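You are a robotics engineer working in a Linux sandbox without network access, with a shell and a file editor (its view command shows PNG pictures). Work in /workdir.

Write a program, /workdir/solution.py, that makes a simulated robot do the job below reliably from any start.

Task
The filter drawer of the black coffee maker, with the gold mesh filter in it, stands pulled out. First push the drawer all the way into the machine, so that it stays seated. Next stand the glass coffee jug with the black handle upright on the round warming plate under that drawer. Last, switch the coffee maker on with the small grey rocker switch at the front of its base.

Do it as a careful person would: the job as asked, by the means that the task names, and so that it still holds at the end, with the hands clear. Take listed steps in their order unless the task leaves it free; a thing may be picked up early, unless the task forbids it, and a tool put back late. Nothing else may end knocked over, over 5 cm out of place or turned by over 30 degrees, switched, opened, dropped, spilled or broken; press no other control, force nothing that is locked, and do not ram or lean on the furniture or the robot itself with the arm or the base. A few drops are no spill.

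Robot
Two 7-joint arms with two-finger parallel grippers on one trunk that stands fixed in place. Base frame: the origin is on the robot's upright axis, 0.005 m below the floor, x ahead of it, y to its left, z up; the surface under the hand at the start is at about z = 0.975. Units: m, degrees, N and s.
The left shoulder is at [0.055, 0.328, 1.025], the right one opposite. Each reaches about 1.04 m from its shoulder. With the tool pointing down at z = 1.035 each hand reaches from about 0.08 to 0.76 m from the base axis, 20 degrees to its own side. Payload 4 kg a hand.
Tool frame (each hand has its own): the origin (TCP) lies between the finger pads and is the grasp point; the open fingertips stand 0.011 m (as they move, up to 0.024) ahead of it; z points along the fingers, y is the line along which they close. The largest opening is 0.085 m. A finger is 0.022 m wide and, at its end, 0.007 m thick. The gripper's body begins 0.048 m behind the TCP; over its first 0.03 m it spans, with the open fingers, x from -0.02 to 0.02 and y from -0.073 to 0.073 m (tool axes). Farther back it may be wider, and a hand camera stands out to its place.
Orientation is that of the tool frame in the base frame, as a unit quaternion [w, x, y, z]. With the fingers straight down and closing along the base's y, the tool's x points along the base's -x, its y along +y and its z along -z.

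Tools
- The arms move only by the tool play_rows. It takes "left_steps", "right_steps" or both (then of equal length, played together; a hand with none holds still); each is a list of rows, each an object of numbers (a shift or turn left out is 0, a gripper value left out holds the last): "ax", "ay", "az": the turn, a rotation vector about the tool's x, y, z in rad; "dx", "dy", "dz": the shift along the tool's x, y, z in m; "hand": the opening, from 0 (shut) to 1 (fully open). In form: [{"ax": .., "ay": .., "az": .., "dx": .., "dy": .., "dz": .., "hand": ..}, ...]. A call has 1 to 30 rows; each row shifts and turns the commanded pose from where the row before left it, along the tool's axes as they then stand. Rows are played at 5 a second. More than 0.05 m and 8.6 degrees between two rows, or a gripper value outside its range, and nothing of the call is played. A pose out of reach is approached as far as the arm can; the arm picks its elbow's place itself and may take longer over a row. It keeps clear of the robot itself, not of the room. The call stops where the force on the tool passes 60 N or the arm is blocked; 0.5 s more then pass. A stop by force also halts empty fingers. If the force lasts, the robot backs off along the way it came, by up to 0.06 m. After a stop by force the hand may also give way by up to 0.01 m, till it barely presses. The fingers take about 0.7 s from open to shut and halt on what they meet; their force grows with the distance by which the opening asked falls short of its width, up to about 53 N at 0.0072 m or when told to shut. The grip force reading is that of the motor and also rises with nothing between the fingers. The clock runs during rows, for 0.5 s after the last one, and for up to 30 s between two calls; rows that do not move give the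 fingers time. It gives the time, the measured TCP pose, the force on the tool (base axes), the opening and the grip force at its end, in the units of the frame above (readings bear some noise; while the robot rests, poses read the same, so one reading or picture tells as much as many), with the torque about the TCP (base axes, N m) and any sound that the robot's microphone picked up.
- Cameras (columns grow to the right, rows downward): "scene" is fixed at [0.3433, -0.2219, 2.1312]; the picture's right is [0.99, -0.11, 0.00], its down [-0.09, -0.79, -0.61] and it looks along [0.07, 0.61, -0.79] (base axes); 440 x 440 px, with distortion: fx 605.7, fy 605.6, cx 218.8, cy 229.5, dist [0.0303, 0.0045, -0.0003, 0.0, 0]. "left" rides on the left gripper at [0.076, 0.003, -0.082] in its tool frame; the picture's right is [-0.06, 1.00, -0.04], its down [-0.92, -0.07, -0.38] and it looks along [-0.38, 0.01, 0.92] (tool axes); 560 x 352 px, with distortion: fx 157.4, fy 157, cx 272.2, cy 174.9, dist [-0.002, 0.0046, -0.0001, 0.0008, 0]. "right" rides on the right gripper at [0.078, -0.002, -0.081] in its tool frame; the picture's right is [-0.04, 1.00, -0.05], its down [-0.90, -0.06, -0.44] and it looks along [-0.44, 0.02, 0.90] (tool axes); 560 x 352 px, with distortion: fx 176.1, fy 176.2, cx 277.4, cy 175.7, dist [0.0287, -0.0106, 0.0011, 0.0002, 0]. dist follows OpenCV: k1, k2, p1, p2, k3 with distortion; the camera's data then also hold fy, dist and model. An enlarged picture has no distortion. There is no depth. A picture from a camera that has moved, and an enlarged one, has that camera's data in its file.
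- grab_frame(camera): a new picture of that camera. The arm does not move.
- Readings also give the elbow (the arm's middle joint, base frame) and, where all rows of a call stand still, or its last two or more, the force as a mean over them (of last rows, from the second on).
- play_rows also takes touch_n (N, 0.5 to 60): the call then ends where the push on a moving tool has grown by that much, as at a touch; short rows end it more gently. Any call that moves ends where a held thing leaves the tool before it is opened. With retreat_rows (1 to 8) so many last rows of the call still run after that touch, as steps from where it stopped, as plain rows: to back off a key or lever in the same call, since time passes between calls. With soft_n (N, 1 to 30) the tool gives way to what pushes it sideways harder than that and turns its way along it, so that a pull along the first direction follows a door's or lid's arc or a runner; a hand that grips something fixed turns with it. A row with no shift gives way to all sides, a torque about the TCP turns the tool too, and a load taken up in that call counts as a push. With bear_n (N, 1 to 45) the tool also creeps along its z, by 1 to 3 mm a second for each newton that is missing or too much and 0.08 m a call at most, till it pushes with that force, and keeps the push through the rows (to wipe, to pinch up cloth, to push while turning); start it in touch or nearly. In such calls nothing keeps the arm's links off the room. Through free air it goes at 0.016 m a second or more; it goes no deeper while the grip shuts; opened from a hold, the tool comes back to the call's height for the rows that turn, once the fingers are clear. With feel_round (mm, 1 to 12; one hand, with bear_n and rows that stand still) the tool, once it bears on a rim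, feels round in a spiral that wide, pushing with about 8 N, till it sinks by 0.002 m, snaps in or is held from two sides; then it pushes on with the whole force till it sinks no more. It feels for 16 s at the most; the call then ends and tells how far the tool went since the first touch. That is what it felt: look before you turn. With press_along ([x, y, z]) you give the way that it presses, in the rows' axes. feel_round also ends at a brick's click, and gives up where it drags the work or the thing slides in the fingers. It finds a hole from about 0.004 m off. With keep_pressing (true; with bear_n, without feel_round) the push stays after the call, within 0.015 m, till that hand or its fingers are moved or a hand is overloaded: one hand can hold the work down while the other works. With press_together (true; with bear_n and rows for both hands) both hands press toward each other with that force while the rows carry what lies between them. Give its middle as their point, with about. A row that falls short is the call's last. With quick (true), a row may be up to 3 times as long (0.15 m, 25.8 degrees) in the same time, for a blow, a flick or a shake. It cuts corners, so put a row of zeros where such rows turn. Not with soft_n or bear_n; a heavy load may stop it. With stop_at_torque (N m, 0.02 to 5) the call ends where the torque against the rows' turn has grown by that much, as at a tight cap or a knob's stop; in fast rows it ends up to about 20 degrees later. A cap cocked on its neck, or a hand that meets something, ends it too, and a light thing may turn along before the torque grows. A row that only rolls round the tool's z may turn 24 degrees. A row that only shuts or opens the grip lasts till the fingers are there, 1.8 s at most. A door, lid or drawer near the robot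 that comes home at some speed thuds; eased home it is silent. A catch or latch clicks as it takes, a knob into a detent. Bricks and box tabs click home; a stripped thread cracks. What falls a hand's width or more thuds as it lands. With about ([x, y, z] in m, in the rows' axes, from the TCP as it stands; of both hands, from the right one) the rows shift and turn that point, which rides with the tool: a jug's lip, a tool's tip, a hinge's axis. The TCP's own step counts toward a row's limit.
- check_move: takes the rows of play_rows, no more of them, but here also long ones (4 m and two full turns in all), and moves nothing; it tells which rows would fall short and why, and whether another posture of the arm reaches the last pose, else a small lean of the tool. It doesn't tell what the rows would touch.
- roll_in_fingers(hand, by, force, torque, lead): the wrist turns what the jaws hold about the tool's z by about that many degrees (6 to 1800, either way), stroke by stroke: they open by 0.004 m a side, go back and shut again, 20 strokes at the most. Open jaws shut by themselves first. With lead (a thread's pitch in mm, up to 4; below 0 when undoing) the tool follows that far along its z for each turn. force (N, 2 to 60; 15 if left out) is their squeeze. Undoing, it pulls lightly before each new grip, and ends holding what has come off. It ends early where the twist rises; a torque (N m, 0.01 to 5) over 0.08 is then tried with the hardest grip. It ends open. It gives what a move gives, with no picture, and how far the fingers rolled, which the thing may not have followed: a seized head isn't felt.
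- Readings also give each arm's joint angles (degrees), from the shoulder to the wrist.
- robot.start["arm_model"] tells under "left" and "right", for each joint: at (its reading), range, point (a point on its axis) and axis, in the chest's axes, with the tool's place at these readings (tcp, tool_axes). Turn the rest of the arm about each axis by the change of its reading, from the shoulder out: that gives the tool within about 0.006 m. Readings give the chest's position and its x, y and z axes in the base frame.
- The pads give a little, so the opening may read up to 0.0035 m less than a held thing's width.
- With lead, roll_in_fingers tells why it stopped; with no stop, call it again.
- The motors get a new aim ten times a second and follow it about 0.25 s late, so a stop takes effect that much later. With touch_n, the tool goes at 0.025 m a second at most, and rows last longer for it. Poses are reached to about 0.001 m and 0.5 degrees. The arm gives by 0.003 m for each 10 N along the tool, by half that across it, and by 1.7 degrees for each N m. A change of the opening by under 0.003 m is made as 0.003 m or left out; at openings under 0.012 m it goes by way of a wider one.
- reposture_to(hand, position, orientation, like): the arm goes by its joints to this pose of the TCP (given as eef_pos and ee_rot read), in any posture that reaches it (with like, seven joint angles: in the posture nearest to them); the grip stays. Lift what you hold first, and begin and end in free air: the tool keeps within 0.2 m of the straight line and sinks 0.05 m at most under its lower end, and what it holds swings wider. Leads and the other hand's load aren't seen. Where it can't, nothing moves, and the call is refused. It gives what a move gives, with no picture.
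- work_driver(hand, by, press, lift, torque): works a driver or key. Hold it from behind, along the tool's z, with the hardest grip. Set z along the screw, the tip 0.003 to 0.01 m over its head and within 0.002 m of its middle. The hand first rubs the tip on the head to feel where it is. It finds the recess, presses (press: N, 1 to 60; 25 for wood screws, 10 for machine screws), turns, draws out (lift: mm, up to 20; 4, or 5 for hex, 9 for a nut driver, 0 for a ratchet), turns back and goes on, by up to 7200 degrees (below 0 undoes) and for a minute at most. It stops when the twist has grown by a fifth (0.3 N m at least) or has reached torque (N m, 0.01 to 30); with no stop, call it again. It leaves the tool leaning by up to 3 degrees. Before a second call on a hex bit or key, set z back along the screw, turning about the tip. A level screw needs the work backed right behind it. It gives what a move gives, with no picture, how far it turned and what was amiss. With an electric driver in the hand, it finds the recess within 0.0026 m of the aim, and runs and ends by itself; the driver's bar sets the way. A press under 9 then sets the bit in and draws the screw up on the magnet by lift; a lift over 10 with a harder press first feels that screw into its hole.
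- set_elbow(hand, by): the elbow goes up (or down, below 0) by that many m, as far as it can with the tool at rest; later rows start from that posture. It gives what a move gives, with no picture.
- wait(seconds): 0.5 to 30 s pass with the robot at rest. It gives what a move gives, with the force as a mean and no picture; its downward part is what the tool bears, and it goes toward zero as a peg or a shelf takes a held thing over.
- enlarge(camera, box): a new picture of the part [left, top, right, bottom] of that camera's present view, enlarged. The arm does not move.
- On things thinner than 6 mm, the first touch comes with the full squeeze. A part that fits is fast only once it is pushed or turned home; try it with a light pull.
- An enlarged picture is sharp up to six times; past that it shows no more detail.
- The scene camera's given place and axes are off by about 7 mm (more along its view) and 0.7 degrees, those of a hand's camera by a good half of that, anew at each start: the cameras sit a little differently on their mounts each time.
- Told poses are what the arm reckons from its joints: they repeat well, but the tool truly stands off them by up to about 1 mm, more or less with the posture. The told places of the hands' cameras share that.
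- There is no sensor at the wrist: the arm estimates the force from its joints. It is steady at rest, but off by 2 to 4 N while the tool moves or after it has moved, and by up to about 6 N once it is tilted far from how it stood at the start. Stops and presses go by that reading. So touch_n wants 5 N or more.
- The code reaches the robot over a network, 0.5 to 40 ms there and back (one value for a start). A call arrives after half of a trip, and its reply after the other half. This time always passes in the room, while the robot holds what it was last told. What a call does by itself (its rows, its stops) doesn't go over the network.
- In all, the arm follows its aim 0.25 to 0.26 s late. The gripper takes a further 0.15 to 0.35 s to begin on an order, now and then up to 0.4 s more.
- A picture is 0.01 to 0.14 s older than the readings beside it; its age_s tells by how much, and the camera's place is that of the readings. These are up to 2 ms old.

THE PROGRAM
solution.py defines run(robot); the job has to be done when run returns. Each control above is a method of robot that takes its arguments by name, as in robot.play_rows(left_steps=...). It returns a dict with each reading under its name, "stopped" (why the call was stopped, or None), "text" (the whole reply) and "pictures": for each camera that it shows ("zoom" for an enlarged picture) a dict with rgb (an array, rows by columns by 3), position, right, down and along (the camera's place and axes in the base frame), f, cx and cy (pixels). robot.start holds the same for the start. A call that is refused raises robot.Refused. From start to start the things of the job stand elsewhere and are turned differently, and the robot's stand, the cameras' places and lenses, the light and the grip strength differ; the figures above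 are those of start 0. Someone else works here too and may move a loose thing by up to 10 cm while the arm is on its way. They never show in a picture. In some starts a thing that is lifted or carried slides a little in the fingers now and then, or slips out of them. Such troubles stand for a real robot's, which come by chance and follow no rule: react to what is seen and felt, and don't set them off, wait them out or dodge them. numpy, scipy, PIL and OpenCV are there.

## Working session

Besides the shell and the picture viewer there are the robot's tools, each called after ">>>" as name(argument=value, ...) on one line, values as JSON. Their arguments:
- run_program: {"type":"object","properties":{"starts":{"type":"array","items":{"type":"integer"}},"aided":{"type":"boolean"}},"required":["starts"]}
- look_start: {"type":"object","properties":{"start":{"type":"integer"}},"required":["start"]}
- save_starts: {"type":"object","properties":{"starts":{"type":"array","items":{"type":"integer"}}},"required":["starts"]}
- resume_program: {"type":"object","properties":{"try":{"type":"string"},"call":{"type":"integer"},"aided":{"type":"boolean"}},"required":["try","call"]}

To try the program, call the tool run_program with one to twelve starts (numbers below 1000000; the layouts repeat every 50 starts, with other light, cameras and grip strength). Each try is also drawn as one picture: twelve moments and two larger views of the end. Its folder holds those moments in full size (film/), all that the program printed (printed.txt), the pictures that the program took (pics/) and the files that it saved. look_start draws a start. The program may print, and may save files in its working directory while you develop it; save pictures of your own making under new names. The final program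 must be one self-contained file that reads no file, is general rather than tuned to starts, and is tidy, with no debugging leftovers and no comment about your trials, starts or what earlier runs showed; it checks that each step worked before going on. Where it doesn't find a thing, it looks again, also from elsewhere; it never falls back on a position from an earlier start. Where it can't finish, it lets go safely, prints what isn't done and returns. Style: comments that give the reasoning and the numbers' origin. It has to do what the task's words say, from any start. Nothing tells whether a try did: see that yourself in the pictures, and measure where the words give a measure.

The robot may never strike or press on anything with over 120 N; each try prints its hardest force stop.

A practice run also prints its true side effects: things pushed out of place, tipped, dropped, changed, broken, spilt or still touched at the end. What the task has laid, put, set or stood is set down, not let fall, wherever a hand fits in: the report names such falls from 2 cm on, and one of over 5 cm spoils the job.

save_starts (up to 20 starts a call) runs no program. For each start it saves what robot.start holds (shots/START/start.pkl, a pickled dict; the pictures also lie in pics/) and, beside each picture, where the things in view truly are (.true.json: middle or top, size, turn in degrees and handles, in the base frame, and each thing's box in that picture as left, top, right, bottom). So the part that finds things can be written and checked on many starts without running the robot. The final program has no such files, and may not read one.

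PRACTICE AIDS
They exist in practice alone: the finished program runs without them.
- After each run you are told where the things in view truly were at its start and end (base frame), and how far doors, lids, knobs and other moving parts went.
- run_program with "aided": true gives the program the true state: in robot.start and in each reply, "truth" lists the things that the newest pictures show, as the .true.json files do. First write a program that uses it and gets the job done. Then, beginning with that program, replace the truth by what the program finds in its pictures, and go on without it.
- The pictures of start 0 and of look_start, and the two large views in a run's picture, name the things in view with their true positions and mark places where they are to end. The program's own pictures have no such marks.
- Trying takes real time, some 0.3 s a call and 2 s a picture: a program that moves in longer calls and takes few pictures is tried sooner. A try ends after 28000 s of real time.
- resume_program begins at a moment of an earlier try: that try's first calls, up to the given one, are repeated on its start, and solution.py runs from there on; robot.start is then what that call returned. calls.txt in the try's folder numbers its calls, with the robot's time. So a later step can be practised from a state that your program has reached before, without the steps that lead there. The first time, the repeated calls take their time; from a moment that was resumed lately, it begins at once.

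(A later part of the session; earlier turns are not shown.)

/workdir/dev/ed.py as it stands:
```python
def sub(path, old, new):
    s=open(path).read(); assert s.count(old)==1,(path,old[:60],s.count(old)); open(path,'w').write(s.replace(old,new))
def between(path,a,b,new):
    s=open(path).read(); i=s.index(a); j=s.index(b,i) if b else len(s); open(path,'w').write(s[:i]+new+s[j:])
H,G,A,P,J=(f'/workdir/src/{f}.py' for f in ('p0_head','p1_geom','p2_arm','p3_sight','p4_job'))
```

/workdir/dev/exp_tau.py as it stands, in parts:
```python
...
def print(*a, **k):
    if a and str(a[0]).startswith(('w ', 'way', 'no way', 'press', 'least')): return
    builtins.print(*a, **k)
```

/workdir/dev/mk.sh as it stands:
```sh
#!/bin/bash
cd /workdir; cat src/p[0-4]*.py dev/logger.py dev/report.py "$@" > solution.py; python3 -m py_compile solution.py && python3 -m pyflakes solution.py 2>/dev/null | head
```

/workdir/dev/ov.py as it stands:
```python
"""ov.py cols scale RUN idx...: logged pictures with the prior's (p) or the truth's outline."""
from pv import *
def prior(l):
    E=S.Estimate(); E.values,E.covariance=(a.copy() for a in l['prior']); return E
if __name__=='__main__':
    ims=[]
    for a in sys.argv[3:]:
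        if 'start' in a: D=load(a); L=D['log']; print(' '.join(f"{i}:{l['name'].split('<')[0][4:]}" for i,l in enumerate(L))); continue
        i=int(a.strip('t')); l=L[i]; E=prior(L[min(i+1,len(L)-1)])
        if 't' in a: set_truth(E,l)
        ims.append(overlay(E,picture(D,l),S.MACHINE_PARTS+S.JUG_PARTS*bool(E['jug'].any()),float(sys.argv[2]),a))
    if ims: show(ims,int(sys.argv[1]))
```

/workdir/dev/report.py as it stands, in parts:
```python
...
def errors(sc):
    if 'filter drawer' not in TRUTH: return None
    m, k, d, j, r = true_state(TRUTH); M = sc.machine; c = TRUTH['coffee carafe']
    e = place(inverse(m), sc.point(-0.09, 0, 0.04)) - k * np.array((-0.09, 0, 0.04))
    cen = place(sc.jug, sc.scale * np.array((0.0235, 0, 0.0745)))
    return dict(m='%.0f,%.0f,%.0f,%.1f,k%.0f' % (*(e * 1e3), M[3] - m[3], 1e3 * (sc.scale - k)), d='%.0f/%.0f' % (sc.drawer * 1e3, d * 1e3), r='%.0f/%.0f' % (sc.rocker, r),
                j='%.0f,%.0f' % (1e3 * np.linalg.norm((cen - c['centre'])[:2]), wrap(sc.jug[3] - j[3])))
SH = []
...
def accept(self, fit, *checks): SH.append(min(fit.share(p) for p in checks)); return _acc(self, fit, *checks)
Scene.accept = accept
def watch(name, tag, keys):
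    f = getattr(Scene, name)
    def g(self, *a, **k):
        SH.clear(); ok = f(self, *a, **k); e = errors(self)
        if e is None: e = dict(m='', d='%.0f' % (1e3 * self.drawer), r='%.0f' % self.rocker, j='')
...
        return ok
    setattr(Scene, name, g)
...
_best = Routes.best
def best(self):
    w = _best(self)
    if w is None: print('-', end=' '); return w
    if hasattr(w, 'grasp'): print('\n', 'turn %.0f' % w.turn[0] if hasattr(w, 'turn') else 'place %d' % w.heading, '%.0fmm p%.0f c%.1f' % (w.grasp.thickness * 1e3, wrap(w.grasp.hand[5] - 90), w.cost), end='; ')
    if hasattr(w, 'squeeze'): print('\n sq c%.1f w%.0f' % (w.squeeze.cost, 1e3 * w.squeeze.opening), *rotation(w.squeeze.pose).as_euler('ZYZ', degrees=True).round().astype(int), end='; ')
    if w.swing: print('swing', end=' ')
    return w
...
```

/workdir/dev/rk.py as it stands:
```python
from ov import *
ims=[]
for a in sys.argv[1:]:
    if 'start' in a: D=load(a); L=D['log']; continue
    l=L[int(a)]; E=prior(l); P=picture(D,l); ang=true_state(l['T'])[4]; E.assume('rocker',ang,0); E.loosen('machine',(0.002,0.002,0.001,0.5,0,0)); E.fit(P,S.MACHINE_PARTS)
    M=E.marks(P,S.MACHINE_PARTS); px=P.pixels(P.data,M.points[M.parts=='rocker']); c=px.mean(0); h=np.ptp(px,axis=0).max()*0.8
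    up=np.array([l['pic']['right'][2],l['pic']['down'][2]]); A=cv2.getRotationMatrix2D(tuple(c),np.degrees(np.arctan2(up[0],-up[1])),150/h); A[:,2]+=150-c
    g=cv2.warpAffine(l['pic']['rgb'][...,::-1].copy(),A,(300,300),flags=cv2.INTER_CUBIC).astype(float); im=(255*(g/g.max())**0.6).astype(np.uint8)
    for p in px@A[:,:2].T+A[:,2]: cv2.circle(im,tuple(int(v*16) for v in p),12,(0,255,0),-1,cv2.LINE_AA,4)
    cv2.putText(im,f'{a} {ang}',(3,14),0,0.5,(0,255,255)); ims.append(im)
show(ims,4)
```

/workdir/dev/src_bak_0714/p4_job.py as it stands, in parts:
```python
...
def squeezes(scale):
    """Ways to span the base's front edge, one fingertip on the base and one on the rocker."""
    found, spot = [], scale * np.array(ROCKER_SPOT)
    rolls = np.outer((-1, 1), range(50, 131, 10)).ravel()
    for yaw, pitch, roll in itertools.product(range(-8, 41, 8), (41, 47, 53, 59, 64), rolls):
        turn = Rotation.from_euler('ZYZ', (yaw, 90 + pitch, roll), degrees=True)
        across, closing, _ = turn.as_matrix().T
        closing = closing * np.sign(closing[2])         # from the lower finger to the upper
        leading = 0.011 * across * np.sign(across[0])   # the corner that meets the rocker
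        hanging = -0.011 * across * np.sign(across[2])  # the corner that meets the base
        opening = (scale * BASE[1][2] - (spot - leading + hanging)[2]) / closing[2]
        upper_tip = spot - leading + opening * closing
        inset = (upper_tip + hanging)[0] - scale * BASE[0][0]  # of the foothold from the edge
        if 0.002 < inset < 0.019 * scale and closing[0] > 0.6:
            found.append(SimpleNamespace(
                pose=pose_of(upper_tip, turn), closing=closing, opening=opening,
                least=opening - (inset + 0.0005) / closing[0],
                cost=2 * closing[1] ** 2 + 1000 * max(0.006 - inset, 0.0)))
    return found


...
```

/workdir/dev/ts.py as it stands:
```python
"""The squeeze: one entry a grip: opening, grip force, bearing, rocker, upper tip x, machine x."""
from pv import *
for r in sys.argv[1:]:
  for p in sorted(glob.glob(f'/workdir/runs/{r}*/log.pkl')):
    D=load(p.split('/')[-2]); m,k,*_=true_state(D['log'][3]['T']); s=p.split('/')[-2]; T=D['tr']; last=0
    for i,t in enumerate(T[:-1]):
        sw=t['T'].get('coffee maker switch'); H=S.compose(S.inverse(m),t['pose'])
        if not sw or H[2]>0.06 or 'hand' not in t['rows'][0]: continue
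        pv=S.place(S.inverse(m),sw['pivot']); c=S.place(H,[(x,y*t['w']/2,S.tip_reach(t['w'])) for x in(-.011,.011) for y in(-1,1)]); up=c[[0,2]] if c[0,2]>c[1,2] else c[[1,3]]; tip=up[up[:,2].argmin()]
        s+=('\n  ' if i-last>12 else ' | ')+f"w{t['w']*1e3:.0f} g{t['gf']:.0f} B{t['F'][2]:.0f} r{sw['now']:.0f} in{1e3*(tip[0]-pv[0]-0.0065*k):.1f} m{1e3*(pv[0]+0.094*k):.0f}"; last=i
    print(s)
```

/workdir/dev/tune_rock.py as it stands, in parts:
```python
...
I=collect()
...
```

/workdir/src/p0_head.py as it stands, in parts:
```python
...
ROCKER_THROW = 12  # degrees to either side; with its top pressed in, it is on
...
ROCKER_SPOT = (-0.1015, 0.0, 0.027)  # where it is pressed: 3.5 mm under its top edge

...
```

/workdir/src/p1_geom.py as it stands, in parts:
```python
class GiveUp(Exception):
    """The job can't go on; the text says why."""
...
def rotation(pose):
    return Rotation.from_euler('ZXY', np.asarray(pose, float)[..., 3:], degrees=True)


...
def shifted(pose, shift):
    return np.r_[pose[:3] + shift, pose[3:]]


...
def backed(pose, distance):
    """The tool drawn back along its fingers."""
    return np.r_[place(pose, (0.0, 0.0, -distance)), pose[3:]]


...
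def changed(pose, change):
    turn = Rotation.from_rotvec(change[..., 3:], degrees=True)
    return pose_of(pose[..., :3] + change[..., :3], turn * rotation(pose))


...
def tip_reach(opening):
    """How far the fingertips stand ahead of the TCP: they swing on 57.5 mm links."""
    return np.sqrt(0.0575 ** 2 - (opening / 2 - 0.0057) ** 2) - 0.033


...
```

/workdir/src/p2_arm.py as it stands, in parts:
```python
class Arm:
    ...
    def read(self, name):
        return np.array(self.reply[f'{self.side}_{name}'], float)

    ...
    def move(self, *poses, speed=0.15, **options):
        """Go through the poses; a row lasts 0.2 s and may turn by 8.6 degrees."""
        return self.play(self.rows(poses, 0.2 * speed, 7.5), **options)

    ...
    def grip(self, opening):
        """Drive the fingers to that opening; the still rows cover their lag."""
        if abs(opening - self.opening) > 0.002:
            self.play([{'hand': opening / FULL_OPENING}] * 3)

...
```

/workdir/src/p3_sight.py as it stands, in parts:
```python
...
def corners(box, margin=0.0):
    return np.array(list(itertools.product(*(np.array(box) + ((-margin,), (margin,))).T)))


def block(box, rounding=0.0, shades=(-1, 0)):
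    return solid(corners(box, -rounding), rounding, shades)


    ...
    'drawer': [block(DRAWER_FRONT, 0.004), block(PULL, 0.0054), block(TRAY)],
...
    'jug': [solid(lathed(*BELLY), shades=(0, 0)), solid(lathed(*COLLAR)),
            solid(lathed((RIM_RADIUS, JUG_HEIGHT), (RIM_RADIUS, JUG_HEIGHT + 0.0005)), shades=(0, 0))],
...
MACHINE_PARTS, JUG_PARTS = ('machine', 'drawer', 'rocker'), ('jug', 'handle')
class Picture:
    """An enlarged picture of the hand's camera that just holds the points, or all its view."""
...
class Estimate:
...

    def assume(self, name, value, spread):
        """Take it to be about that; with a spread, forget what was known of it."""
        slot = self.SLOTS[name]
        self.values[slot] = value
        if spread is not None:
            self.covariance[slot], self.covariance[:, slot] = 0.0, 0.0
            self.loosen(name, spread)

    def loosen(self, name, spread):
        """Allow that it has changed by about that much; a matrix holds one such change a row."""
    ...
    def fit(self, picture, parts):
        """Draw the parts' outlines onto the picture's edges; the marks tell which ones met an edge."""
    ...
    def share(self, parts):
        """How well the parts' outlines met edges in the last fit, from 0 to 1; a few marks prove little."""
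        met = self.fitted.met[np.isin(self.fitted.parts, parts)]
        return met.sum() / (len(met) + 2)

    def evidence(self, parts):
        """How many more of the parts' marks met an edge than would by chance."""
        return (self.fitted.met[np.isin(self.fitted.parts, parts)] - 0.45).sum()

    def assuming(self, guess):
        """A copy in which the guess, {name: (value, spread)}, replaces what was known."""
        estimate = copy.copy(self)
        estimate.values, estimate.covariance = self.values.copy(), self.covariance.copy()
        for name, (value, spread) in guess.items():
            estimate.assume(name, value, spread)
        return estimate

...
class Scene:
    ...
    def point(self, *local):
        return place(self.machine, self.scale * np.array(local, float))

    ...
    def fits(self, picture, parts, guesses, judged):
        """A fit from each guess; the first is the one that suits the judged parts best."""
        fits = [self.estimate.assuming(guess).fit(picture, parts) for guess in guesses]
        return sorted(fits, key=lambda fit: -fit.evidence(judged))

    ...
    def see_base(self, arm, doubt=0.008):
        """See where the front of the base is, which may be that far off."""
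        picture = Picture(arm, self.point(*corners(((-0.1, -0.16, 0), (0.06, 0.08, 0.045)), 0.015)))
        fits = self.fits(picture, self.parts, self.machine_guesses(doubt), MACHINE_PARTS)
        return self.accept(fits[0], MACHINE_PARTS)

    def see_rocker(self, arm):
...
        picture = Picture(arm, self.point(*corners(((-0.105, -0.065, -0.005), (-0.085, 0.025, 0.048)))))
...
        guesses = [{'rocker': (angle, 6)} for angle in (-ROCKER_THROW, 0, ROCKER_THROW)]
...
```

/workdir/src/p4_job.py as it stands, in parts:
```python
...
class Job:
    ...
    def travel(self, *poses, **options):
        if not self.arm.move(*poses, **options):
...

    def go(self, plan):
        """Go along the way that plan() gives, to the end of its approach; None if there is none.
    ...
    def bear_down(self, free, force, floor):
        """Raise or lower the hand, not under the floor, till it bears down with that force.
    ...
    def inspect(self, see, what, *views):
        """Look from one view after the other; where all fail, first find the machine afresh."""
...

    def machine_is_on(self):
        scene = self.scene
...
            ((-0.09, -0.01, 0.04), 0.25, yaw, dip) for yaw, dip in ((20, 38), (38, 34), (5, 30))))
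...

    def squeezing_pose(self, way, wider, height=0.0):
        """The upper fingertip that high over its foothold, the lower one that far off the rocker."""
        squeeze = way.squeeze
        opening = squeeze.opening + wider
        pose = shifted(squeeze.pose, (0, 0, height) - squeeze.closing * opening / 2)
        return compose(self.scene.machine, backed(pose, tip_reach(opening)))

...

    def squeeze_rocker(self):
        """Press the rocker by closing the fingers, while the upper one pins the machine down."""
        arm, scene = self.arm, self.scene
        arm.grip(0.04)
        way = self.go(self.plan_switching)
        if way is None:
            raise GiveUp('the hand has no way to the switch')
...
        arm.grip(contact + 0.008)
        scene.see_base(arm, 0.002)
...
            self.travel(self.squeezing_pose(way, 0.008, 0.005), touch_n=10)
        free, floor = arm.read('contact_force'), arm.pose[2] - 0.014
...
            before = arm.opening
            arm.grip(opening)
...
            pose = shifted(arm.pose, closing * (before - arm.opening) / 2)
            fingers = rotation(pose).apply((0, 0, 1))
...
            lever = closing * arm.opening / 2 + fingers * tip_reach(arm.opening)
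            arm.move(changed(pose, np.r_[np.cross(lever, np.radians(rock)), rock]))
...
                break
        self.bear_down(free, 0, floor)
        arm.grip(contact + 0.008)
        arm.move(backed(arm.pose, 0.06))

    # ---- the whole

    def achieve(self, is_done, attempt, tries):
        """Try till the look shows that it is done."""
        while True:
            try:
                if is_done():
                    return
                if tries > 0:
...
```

```bash
cd /workdir/dev && python3 - <<'E'
from ed import *
between(P,"    def see_rocker(self, arm):",None,'''    def see_rocker(self, arm):
        """See how the rocker stands; the two lamps beside it show where its pivot is."""
        picture = Picture(arm, self.point(*corners(((-0.105, -0.065, -0.005), (-0.085, 0.025, 0.048)))))
        self.estimate.loosen('machine', (0.001, 0.001, 0.0005, 0.3, 0, 0))
        guesses = [{'rocker': (angle, 6)} for angle in (-ROCKER_THROW, 0, ROCKER_THROW)]
        return self.accept(self.fits(picture, self.parts, guesses, MACHINE_PARTS)[0], MACHINE_PARTS)
''')
between(P,"    'rocker': [block(","    'jug': [solid",'''    'rocker': [block(((-0.0054, -0.0117, -0.0112), (0.0042, 0.0117, 0.0105)), 0.0026, (0, 0)),
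               block(((-0.0044, -0.0109, -0.0098), (-0.0042, 0.0109, 0.01)), shades=(0, 0))],  # its face
''')
between(J,"    def machine_is_on(self):","    def squeezing_pose",'''    def machine_is_on(self):
        scene = self.scene
        self.inspect(lambda arm: scene.see_base(arm) and scene.see_rocker(arm), 'the switch', *(
            ((-0.09, -0.01, 0.04), 0.25, yaw, dip) for yaw, dip in ((20, 38), (38, 34), (5, 30))))
        return scene.rocker > ROCKER_ON

''')
between(J,"    def squeeze_rocker(self):","    # ---- the whole",'''    def squeeze_rocker(self):
        """Press the rocker by closing the fingers, while the upper one pins the machine down."""
        arm, scene = self.arm, self.scene
        arm.grip(0.04)
        way = self.go(self.plan_switching)
        if way is None:
            raise GiveUp('the hand has no way to the switch')
        contact, closing = way.squeeze.opening, rotation(scene.machine).apply(way.squeeze.closing)
        arm.grip(contact + 0.008)
        scene.see_base(arm, 0.002)
        for _ in range(2):  # the second move makes up for what the first fell short
            self.travel(self.squeezing_pose(way, 0.008, 0.005), touch_n=10)
        free, floor = arm.read('contact_force'), arm.pose[2] - 0.014
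        # A rocker that an earlier squeeze left short gets one stroke more than it seems to need.
        strokes = 2 if scene.rocker > 0 else 1
        for opening in contact + np.arange(0.005, -0.017, -0.003):  # the fingers' least step
            self.bear_down(free, np.clip(arm.read('grip_force'), 13, 19), floor)
            before = arm.opening
            arm.grip(opening)
            pressing = arm.read('grip_force') > 12
            # The hand follows the closing, and rocks about the upper fingertip, which so stays put.
            pose = shifted(arm.pose, closing * (before - arm.opening) / 2)
            fingers = rotation(pose).apply((0, 0, 1))
            rock = 1.5 * pressing * np.cross(fingers, closing)
            lever = closing * arm.opening / 2 + fingers * tip_reach(arm.opening)
            arm.move(changed(pose, np.r_[np.cross(lever, np.radians(rock)), rock]))
            # Closing on against the rocker's stop would drag the upper fingertip off the base.
            strokes -= bool(pressing and scene.see_rocker(arm) and scene.rocker > ROCKER_ON)
            if not strokes or arm.opening < contact - 0.011:
                break
        self.bear_down(free, 0, floor)
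        arm.grip(contact + 0.008)
        arm.move(backed(arm.pose, 0.06))

''')
sub(J,"""                least=opening - (inset + 0.0005) / closing[0],
""","")
sub(H,"ROCKER_SPOT =","ROCKER_ON = ROCKER_THROW - 2  # less what sight may be off\nROCKER_SPOT =")
sub('report.py',"sq inset %.0f w%.0f' % (1e3 * ((w.squeeze.opening - w.squeeze.least) * w.squeeze.closing[0] - 0.0005),","sq c%.1f w%.0f' % (w.squeeze.cost,")
# quieter reports
between('report.py',"def watch(","_best = Routes",'''def watch(name, tag, keys):
    f = getattr(Scene, name)
    def g(self, *a, **k):
        SH.clear(); ok = f(self, *a, **k); e = errors(self)
        if e is None: e = dict(m='', d='%.0f' % (1e3 * self.drawer), r='%.0f' % self.rocker, j='')
        odd = [x for x in keys if e[x] and (x in 'dr' or max(abs(float(v)) for v in e[x].split(',')[:4]) > 4)]
        if odd or not ok or min(SH) < 0.76: print(f"{tag}{'' if ok else '!'}{100 * min(SH):.0f}", *(e[x] for x in odd), end='; ')
        return ok
    setattr(Scene, name, g)
for a in (('see_machine', 'M', 'md'), ('find_jug', 'FJ', 'j'), ('jug_in_place', 'J', 'j'), ('see_held_jug', 'H', 'j'), ('see_rocker', 'R', 'r'), ('see_base', 'B', 'm')): watch(*a)
''')
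E
./mk.sh
```

```text
(no output)
```

>>> run_program(starts=[13], aided=true)

```text
start 13: the program ran to its end; ended at 362 s after 269 calls; force stops 0; side effects: none; picture: runs/029_start13/film.png
truly, at the start (base frame, m): filter drawer middle [0.621, 0.448, 1.241], slid to 0.1286 (shut 0.0, open 0.134); coffee carafe middle [0.533, 0.459, 1.058], turned 103.0 degrees; coffee maker switch middle [0.679, 0.446, 1.004], turned to -12.0 degrees (shut -12.0, open 12.0); floral pot lid middle [0.536, 0.141, 1.094], turned -92.0 degrees; dishwasher latch middle [0.338, -0.329, 0.862], slid to 0.0 (shut 0.0, open 0.059); glass turntable plate middle [0.544, -0.104, 1.058], turned -92.0 degrees; glass turntable plate middle [0.544, -0.1, 1.047], turned -92.0 degrees; mesh coffee filter middle [0.644, 0.448, 1.257], turned -92.0 degrees; plastic bowl lid middle [0.727, -0.402, 1.126], turned 88.0 degrees; dishwasher stop button middle [0.313, -0.244, 0.784], slid to -0.0 (shut 0.0, open 0.003); dishwasher hot wash button middle [0.314, -0.208, 0.784], slid to -0.0 (shut 0.0, open 0.003); dish rack middle [0.702, -0.521, 1.062], turned -92.0 degrees; dishwasher heated dry button middle [0.315, -0.171, 0.784], slid to -0.0 (shut 0.0, open 0.003); round storage lid middle [0.664, -0.592, 1.077], turned -92.0 degrees; baking sheet middle [0.548, -0.001, 1.027], turned -90.0 degrees; baking sheet middle [0.546, 0.009, 1.001], turned -94.0 degrees
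truly, at the end (base frame, m): filter drawer middle [0.755, 0.448, 1.241], slid to 0.0 (shut 0.0, open 0.134); coffee carafe middle [0.758, 0.449, 1.101], turned -93.0 degrees; coffee maker switch middle [0.685, 0.453, 1.005], turned to 12.0 degrees (shut -12.0, open 12.0); dishwasher latch middle [0.338, -0.329, 0.862], slid to 0.0 (shut 0.0, open 0.059); glass turntable plate middle [0.544, -0.104, 1.058], turned -92.0 degrees; glass turntable plate middle [0.544, -0.1, 1.047], turned -92.0 degrees; floral pot lid middle [0.536, 0.141, 1.094], turned -92.0 degrees; plastic bowl lid middle [0.727, -0.402, 1.126], turned 88.0 degrees; dishwasher stop button middle [0.313, -0.244, 0.784], slid to -0.0 (shut 0.0, open 0.003); dishwasher hot wash button middle [0.314, -0.208, 0.784], slid to -0.0 (shut 0.0, open 0.003); water tank middle [0.776, 0.323, 1.128], turned -94.0 degrees; dish rack middle [0.702, -0.521, 1.062], turned -92.0 degrees; dishwasher heated dry button middle [0.315, -0.171, 0.784], slid to -0.0 (shut 0.0, open 0.003); round storage lid middle [0.664, -0.592, 1.077], turned -92.0 degrees; baking sheet middle [0.548, -0.001, 1.027], turned -90.0 degrees; stemless wine glass middle [0.756, -0.283, 1.046], turned -61.0 degrees
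truly, parts that move: filter drawer slides from 0 (shut) to 134 (open) mm: 128.6 at the start, 0 to 128.6 on the way, 0 at the end; coffee maker switch turns from -12 (shut) to 12 (open) degrees: -12 at the start, -12 to 12 on the way, 12 at the end; dishwasher latch slides from 0 (shut) to 59 (open) mm: 0 at the start, 0 to 0 on the way, 0 at the end; dishwasher stop button slides from 0 (shut) to 3 (open) mm: -0 at the start, -0 to -0 on the way, -0 at the end; dishwasher hot wash button slides from 0 (shut) to 3 (open) mm: -0 at the start, -0 to -0 on the way, -0 at the end; dishwasher heated dry button slides from 0 (shut) to 3 (open) mm: -0 at the start, -0 to -0 on the way, -0 at the end; towel drawer slides from 0 (shut) to 407 (open) mm: 0 at the start, 0 to 0 on the way, 0 at the end
M80 127/127; M90 127/127; M88 -1/0; - 
 turn 178 7mm p90 c7.3; swing 
 place 180 14mm p39 c2.5; swing 
 place 180 14mm p39 c1.2; R88 -14/-12; 
 sq c0.5 w42 16 131 -50; R76 12/-10; R89 -3/-3; 
 sq c0.5 w42 16 131 -50; R78 12/12; R89 8/12; 
 sq c0.5 w42 16 131 -50; R89 13/12; M88 1/0;
```

```bash
cd /workdir/dev && python3 ts.py 029 | cut -c1-330; python3 ov.py 2 1 029_start13 | cut -c 250-; python3 rk.py 029_start13 28 30 32 34 36 38 39 42
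```

```text
 29:base 30:rocker 31:base 32:rocker 33:base 34:rocker 35:base 36:rocker 37:base 38:base 39:rocker 40:machine 41:machine 42:machine 43:jugTraceback (most recent call last):
  File "/workdir/dev/ts.py", line 8, in <module>
    if not sw or H[2]>0.06 or 'hand' not in t['rows'][0]: continue
                                            ~~~~~~~~~^^^
IndexError: list index out of range
/workdir/dev/rk.py:6: RuntimeWarning: Mean of empty slice.
  M=E.marks(P,S.MACHINE_PARTS); px=P.pixels(P.data,M.points[M.parts=='rocker']); c=px.mean(0); h=np.ptp(px,axis=0).max()*0.8
numpy/_core/_methods.py:136: RuntimeWarning: invalid value encountered in divide
  ret = um.true_divide(
Traceback (most recent call last):
  File "/workdir/dev/rk.py", line 6, in <module>
    M=E.marks(P,S.MACHINE_PARTS); px=P.pixels(P.data,M.points[M.parts=='rocker']); c=px.mean(0); h=np.ptp(px,axis=0).max()*0.8
                                                                                                   ~~~~~~^^^^^^^^^^^
ValueError: zero-size array to reduction operation maximum which has no identity
```

View /workdir/dev/v.png

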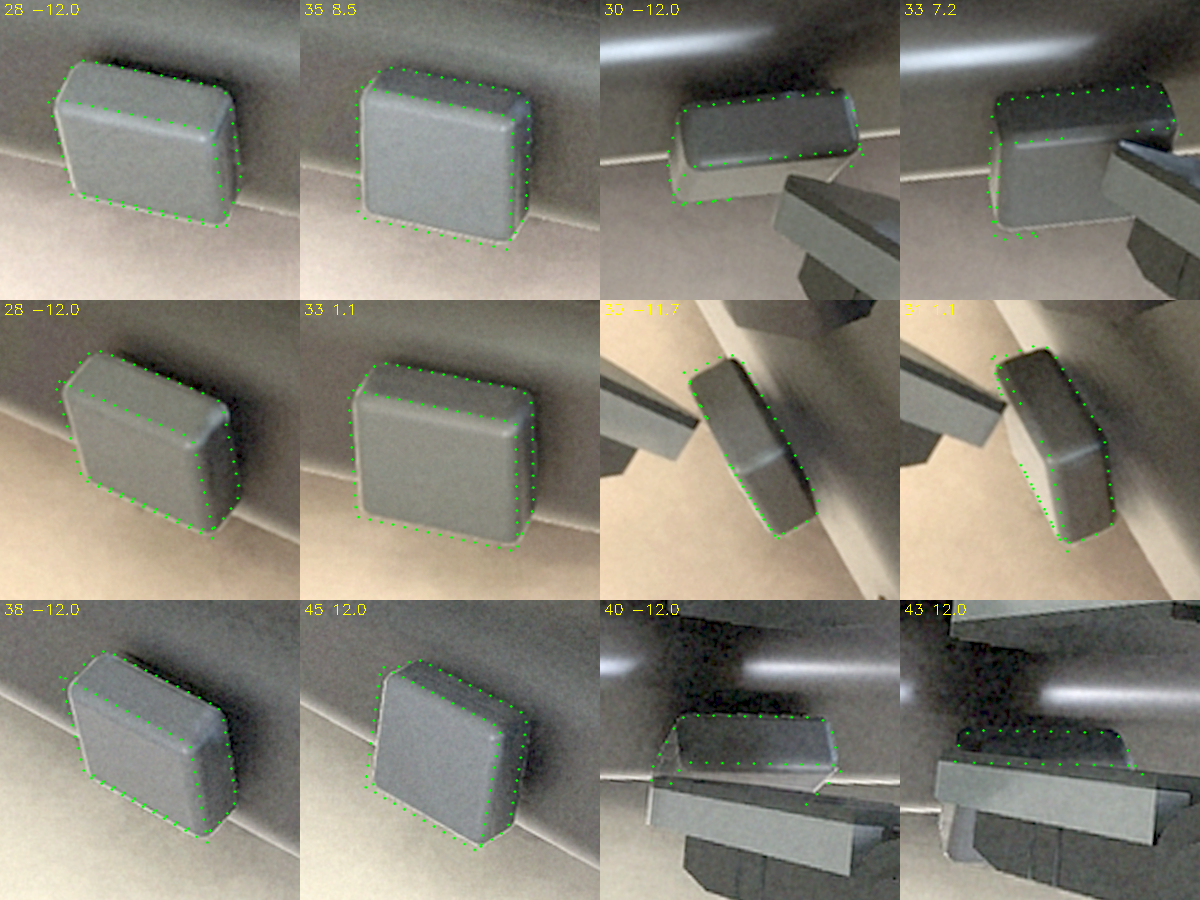

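```bash
cd /workdir/dev && sed -i "s/or 'hand' not in t\['rows'\]\[0\]/or not t['rows'] or 'hand' not in t['rows'][0]/" ts.py && python3 ts.py 029 | cut -c1-330; sed -i "s/c=px.mean(0); h=np.ptp(px,axis=0).max()\*0.8/A_,b_=E.frame('rocker',P); c=P.pixels(P.data,b_); h=0.025*P.data['f']\/b_[2]/" rk.py; python3 rk.py 029_start13 32 34 36 39
```

```text
029_start13
  w48 g6 B10 r-12 in5.6 m6 | w46 g5 B11 r-12 in5.7 m6 | w42 g6 B11 r-12 in5.7 m6 | w40 g5 B12 r-12 in5.8 m6 | w38 g19 B12 r-12 in5.7 m6 | w50 g0 B-4 r-3 in6.9 m6
  w49 g5 B8 r-3 in6.3 m6 | w45 g6 B9 r-3 in6.2 m6 | w42 g6 B9 r-3 in6.4 m6 | w40 g5 B9 r-3 in6.3 m6 | w35 g1 B-3 r7 in5.7 m6 | w32 g14 B11 r7 in5.1 m6 | w50 g0 B-4 r12 in9.3 m6
  w48 g5 B8 r12 in6.5 m6 | w46 g5 B9 r12 in6.8 m6 | w43 g5 B8 r12 in6.5 m6 | w39 g5 B9 r12 in6.6 m6 | w36 g5 B9 r12 in6.9 m6 | w33 g0 B-1 r12 in6.3 m6 | w50 g0 B-3 r12 in11.3 m6
```

View /workdir/dev/v.png

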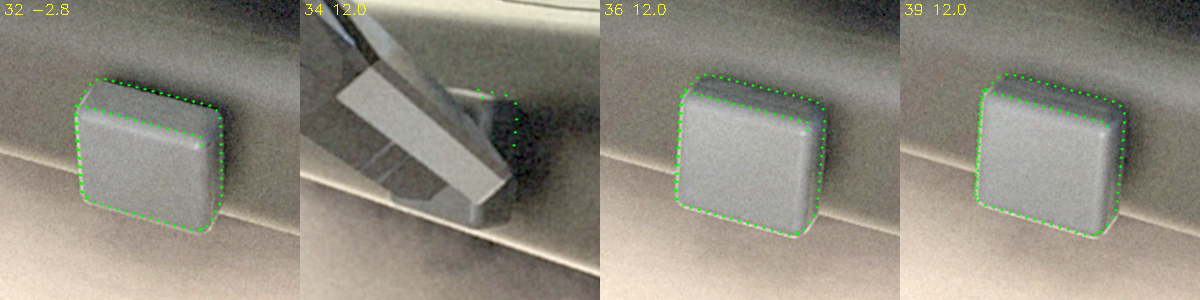

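```bash
cd /workdir/dev && cat > tune3.py <<'E'
from tune_rock import *
from multiprocessing import Pool
ALL=S.MACHINE_PARTS+S.JUG_PARTS
def var(a):
    v,i=a; k,r,_,E,P,ang=I[i]; E=E.assuming({})
    if k=='F' and 'L' in v: E.loosen('machine',(0.001,0.001,0.0005,0.3,0,0))
    if '3' in v: F=max((E.assuming({'rocker':(g,6)}).fit(P,ALL) for g in(-12,0,12)),key=lambda f:f.evidence(S.MACHINE_PARTS))
    else: F=E.assuming({'rocker':(0,12)}).fit(P,ALL)
    if 'R' in v: F=E.assuming({'rocker':(F['rocker'],6)}).fit(P,ALL)
    return F['rocker']-ang,F.share(['rocker']),F.covariance[20,20]**.5
with Pool(2) as pool:
    for v in('3L','3','3LR','3R','1','1R','1LR'):
        R=np.array(pool.map(var,[(v,i) for i in range(len(I))])); s=''
        for on in(0,1):
            e=R[[x[0]=='F' and (x[5]>-8)==on for x in I]]; s+=f' | F{on} {e[:,0].mean():.1f}±{e[:,0].std():.1f} [{e[:,0].min():.0f},{e[:,0].max():.0f}] s{e[:,1].min():.2f} sd{e[:,2].max():.1f}'
        print(v,s,' n:',*(f'{x[5]:.0f}{e[0]:+.0f}'+f'({e[2]:.0f})'*(v=='3') for x,e in zip(I,R) if x[0]=='n'))
E
OMP_NUM_THREADS=1 timeout 570 python3 tune3.py
```

```text
3L  | F0 1.2±4.1 [-2,23] s0.77 sd5.0 | F1 0.2±1.4 [-4,2] s0.85 sd3.6  n: -12-0 6+4 -12-1 -1-0 7+5 8+3 -12-2 1-2 -12+0 -2+3 12+2 -10+22 12+0
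3  | F0 0.2±1.2 [-2,4] s0.84 sd3.3 | F1 0.3±1.2 [-4,2] s0.84 sd3.6  n: -12-0(3) 6+4(4) -12-1(3) -1-0(4) 7+5(3) 8+3(3) -12-2(3) 1-2(4) -12+0(4) -2+3(5) 12+2(4) -10+22(5) 12+0(6)
3LR  | F0 0.4±4.0 [-3,23] s0.74 sd5.0 | F1 0.6±0.9 [-1,2] s0.85 sd3.6  n: -12-0 6+2 -12-2 -1-1 7+5 8+3 -12-2 1-3 -12+0 -2+4 12+4 -10+22 12+0
3R  | F0 -0.4±0.9 [-3,1] s0.79 sd3.3 | F1 0.7±0.9 [-1,2] s0.85 sd3.7  n: -12-0 6+2 -12-2 -1-1 7+5 8+3 -12-2 1-3 -12+0 -2+4 12+4 -10+22 12+0
1  | F0 1.5±2.1 [-0,8] s0.74 sd4.0 | F1 -1.0±1.8 [-8,1] s0.81 sd5.2  n: -12+2 6-4 -12+0 -1-1 7-4 8-6 -12+1 1-3 -12+5 -2+4 12-5 -10+12 12-11
1R  | F0 0.8±2.1 [-1,7] s0.75 sd3.5 | F1 -0.1±1.8 [-7,2] s0.81 sd4.2  n: -12+1 6-3 -12-1 -1-2 7-4 8-6 -12-1 1-3 -12+3 -2+4 12-4 -10+12 12-11
1LR  | F0 0.9±2.0 [-1,7] s0.73 sd3.5 | F1 -0.1±1.6 [-6,2] s0.82 sd4.1  n: -12+1 6-3 -12-1 -1-2 7-4 8-6 -12-1 1-3 -12+3 -2+4 12-4 -10+12 12-11
```

```bash
cd /workdir/dev && python3 - <<'E'
from ed import *
between(P,"    def see_rocker(self, arm):",None,'''    def see_rocker(self, arm, doubt=0.0):
        """See how the rocker stands; the lamps beside it show where the base is, if that is in doubt."""
        picture = Picture(arm, self.point(*corners(((-0.105, -0.065, -0.005), (-0.085, 0.025, 0.048)))))
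        self.estimate.loosen('machine', doubt * np.array((1, 1, 0.5, 300, 0, 0)))
        angles = (-ROCKER_THROW, 0, ROCKER_THROW)
        for _ in range(2):  # the second fit is free of the pull toward the first guess
            guesses = [{'rocker': (angle, 6)} for angle in angles]
            fit = self.fits(picture, self.parts, guesses, MACHINE_PARTS)[0]
            angles = [fit['rocker']]
        # Where a finger hides it, the picture doesn't even halve the guess's variance.
        return fit.variance('rocker') < 6 ** 2 / 2 and self.accept(fit, MACHINE_PARTS, ['rocker'])
''')
sub(P,"    def assume(self, name, value, spread):",'''    def variance(self, name):
        return self.covariance.diagonal()[self.SLOTS[name]]

    def assume(self, name, value, spread):''')
sub(J,"pressing and scene.see_rocker(arm) and","pressing and scene.see_rocker(arm, 0.001) and")
E
./mk.sh
```

```text
(no output)
```

>>> run_program(starts=[3], aided=true)

```text
start 3: the program ran to its end; ended at 239 s after 175 calls; force stops 0; side effects: none; picture: runs/030_start3/film.png
truly, at the start (base frame, m): filter drawer middle [0.616, 0.389, 1.097], slid to 0.1149 (shut 0.0, open 0.12); coffee carafe middle [0.439, 0.413, 0.933], turned -110.0 degrees; warming plate top [0.754, 0.376, 0.904], turned -95.0 degrees; coffee maker switch middle [0.668, 0.384, 0.885], turned to -12.0 degrees (shut -12.0, open 12.0); floral pot lid middle [0.525, 0.123, 0.966], turned -95.0 degrees; glass turntable plate middle [0.519, -0.098, 0.931], turned -95.0 degrees; mesh coffee filter middle [0.636, 0.387, 1.11], turned -95.0 degrees; glass turntable plate middle [0.519, -0.094, 0.921], turned -95.0 degrees; baking sheet middle [0.528, -0.007, 0.903], turned -94.0 degrees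; baking sheet middle [0.528, -0.003, 0.892], turned -95.0 degrees; baking sheet middle [0.528, 0.001, 0.881], turned -97.0 degrees; drying mat middle [0.548, -0.026, 0.868], turned -95.0 degrees
truly, at the end (base frame, m): filter drawer middle [0.736, 0.381, 1.097], slid to 0.0 (shut 0.0, open 0.12); coffee carafe middle [0.744, 0.379, 0.972], turned -93.0 degrees; warming plate top [0.759, 0.378, 0.904], turned -97.0 degrees; coffee maker switch middle [0.674, 0.388, 0.886], turned to 12.0 degrees (shut -12.0, open 12.0); floral pot lid middle [0.525, 0.123, 0.966], turned -95.0 degrees; glass turntable plate middle [0.519, -0.098, 0.931], turned -95.0 degrees; glass turntable plate middle [0.519, -0.094, 0.921], turned -95.0 degrees; baking sheet middle [0.528, -0.007, 0.903], turned -94.0 degrees; water tank middle [0.747, 0.267, 0.995], turned -97.0 degrees; baking sheet middle [0.528, -0.003, 0.892], turned -95.0 degrees; baking sheet middle [0.528, 0.001, 0.881], turned -97.0 degrees; drying mat middle [0.548, -0.026, 0.868], turned -95.0 degrees; coffee maker middle [0.786, 0.34, 1.029], turned -97.0 degrees
truly, parts that move: filter drawer slides from 0 (shut) to 120 (open) mm: 114.9 at the start, -0 to 114.9 on the way, 0 at the end; coffee maker switch turns from -12 (shut) to 12 (open) degrees: -12 at the start, -12 to 12 on the way, 12 at the end; cup cupboard left door turns from 0 (shut) to 86 (open) degrees: 0 at the start, 0 to 0 on the way, 0 at the end; towel drawer slides from 0 (shut) to 364 (open) mm: -0 at the start, -0 to -0 on the way, -0 at the end
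M87 -4,-1,5,-0.1,k-14 125/127; M85 127/127; M74 -2/0; - 
 turn 44 13mm p90 c6.2; swing J!38 58,-1; Trying again: the jug has been moved
J!28 69,-1; 
 place 180 13mm p45 c8.4; swing R85 -12/-12; 
 sq c0.6 w42 8 137 130; swing R71 15/12; R83 13/12; M86 -2/0;
```

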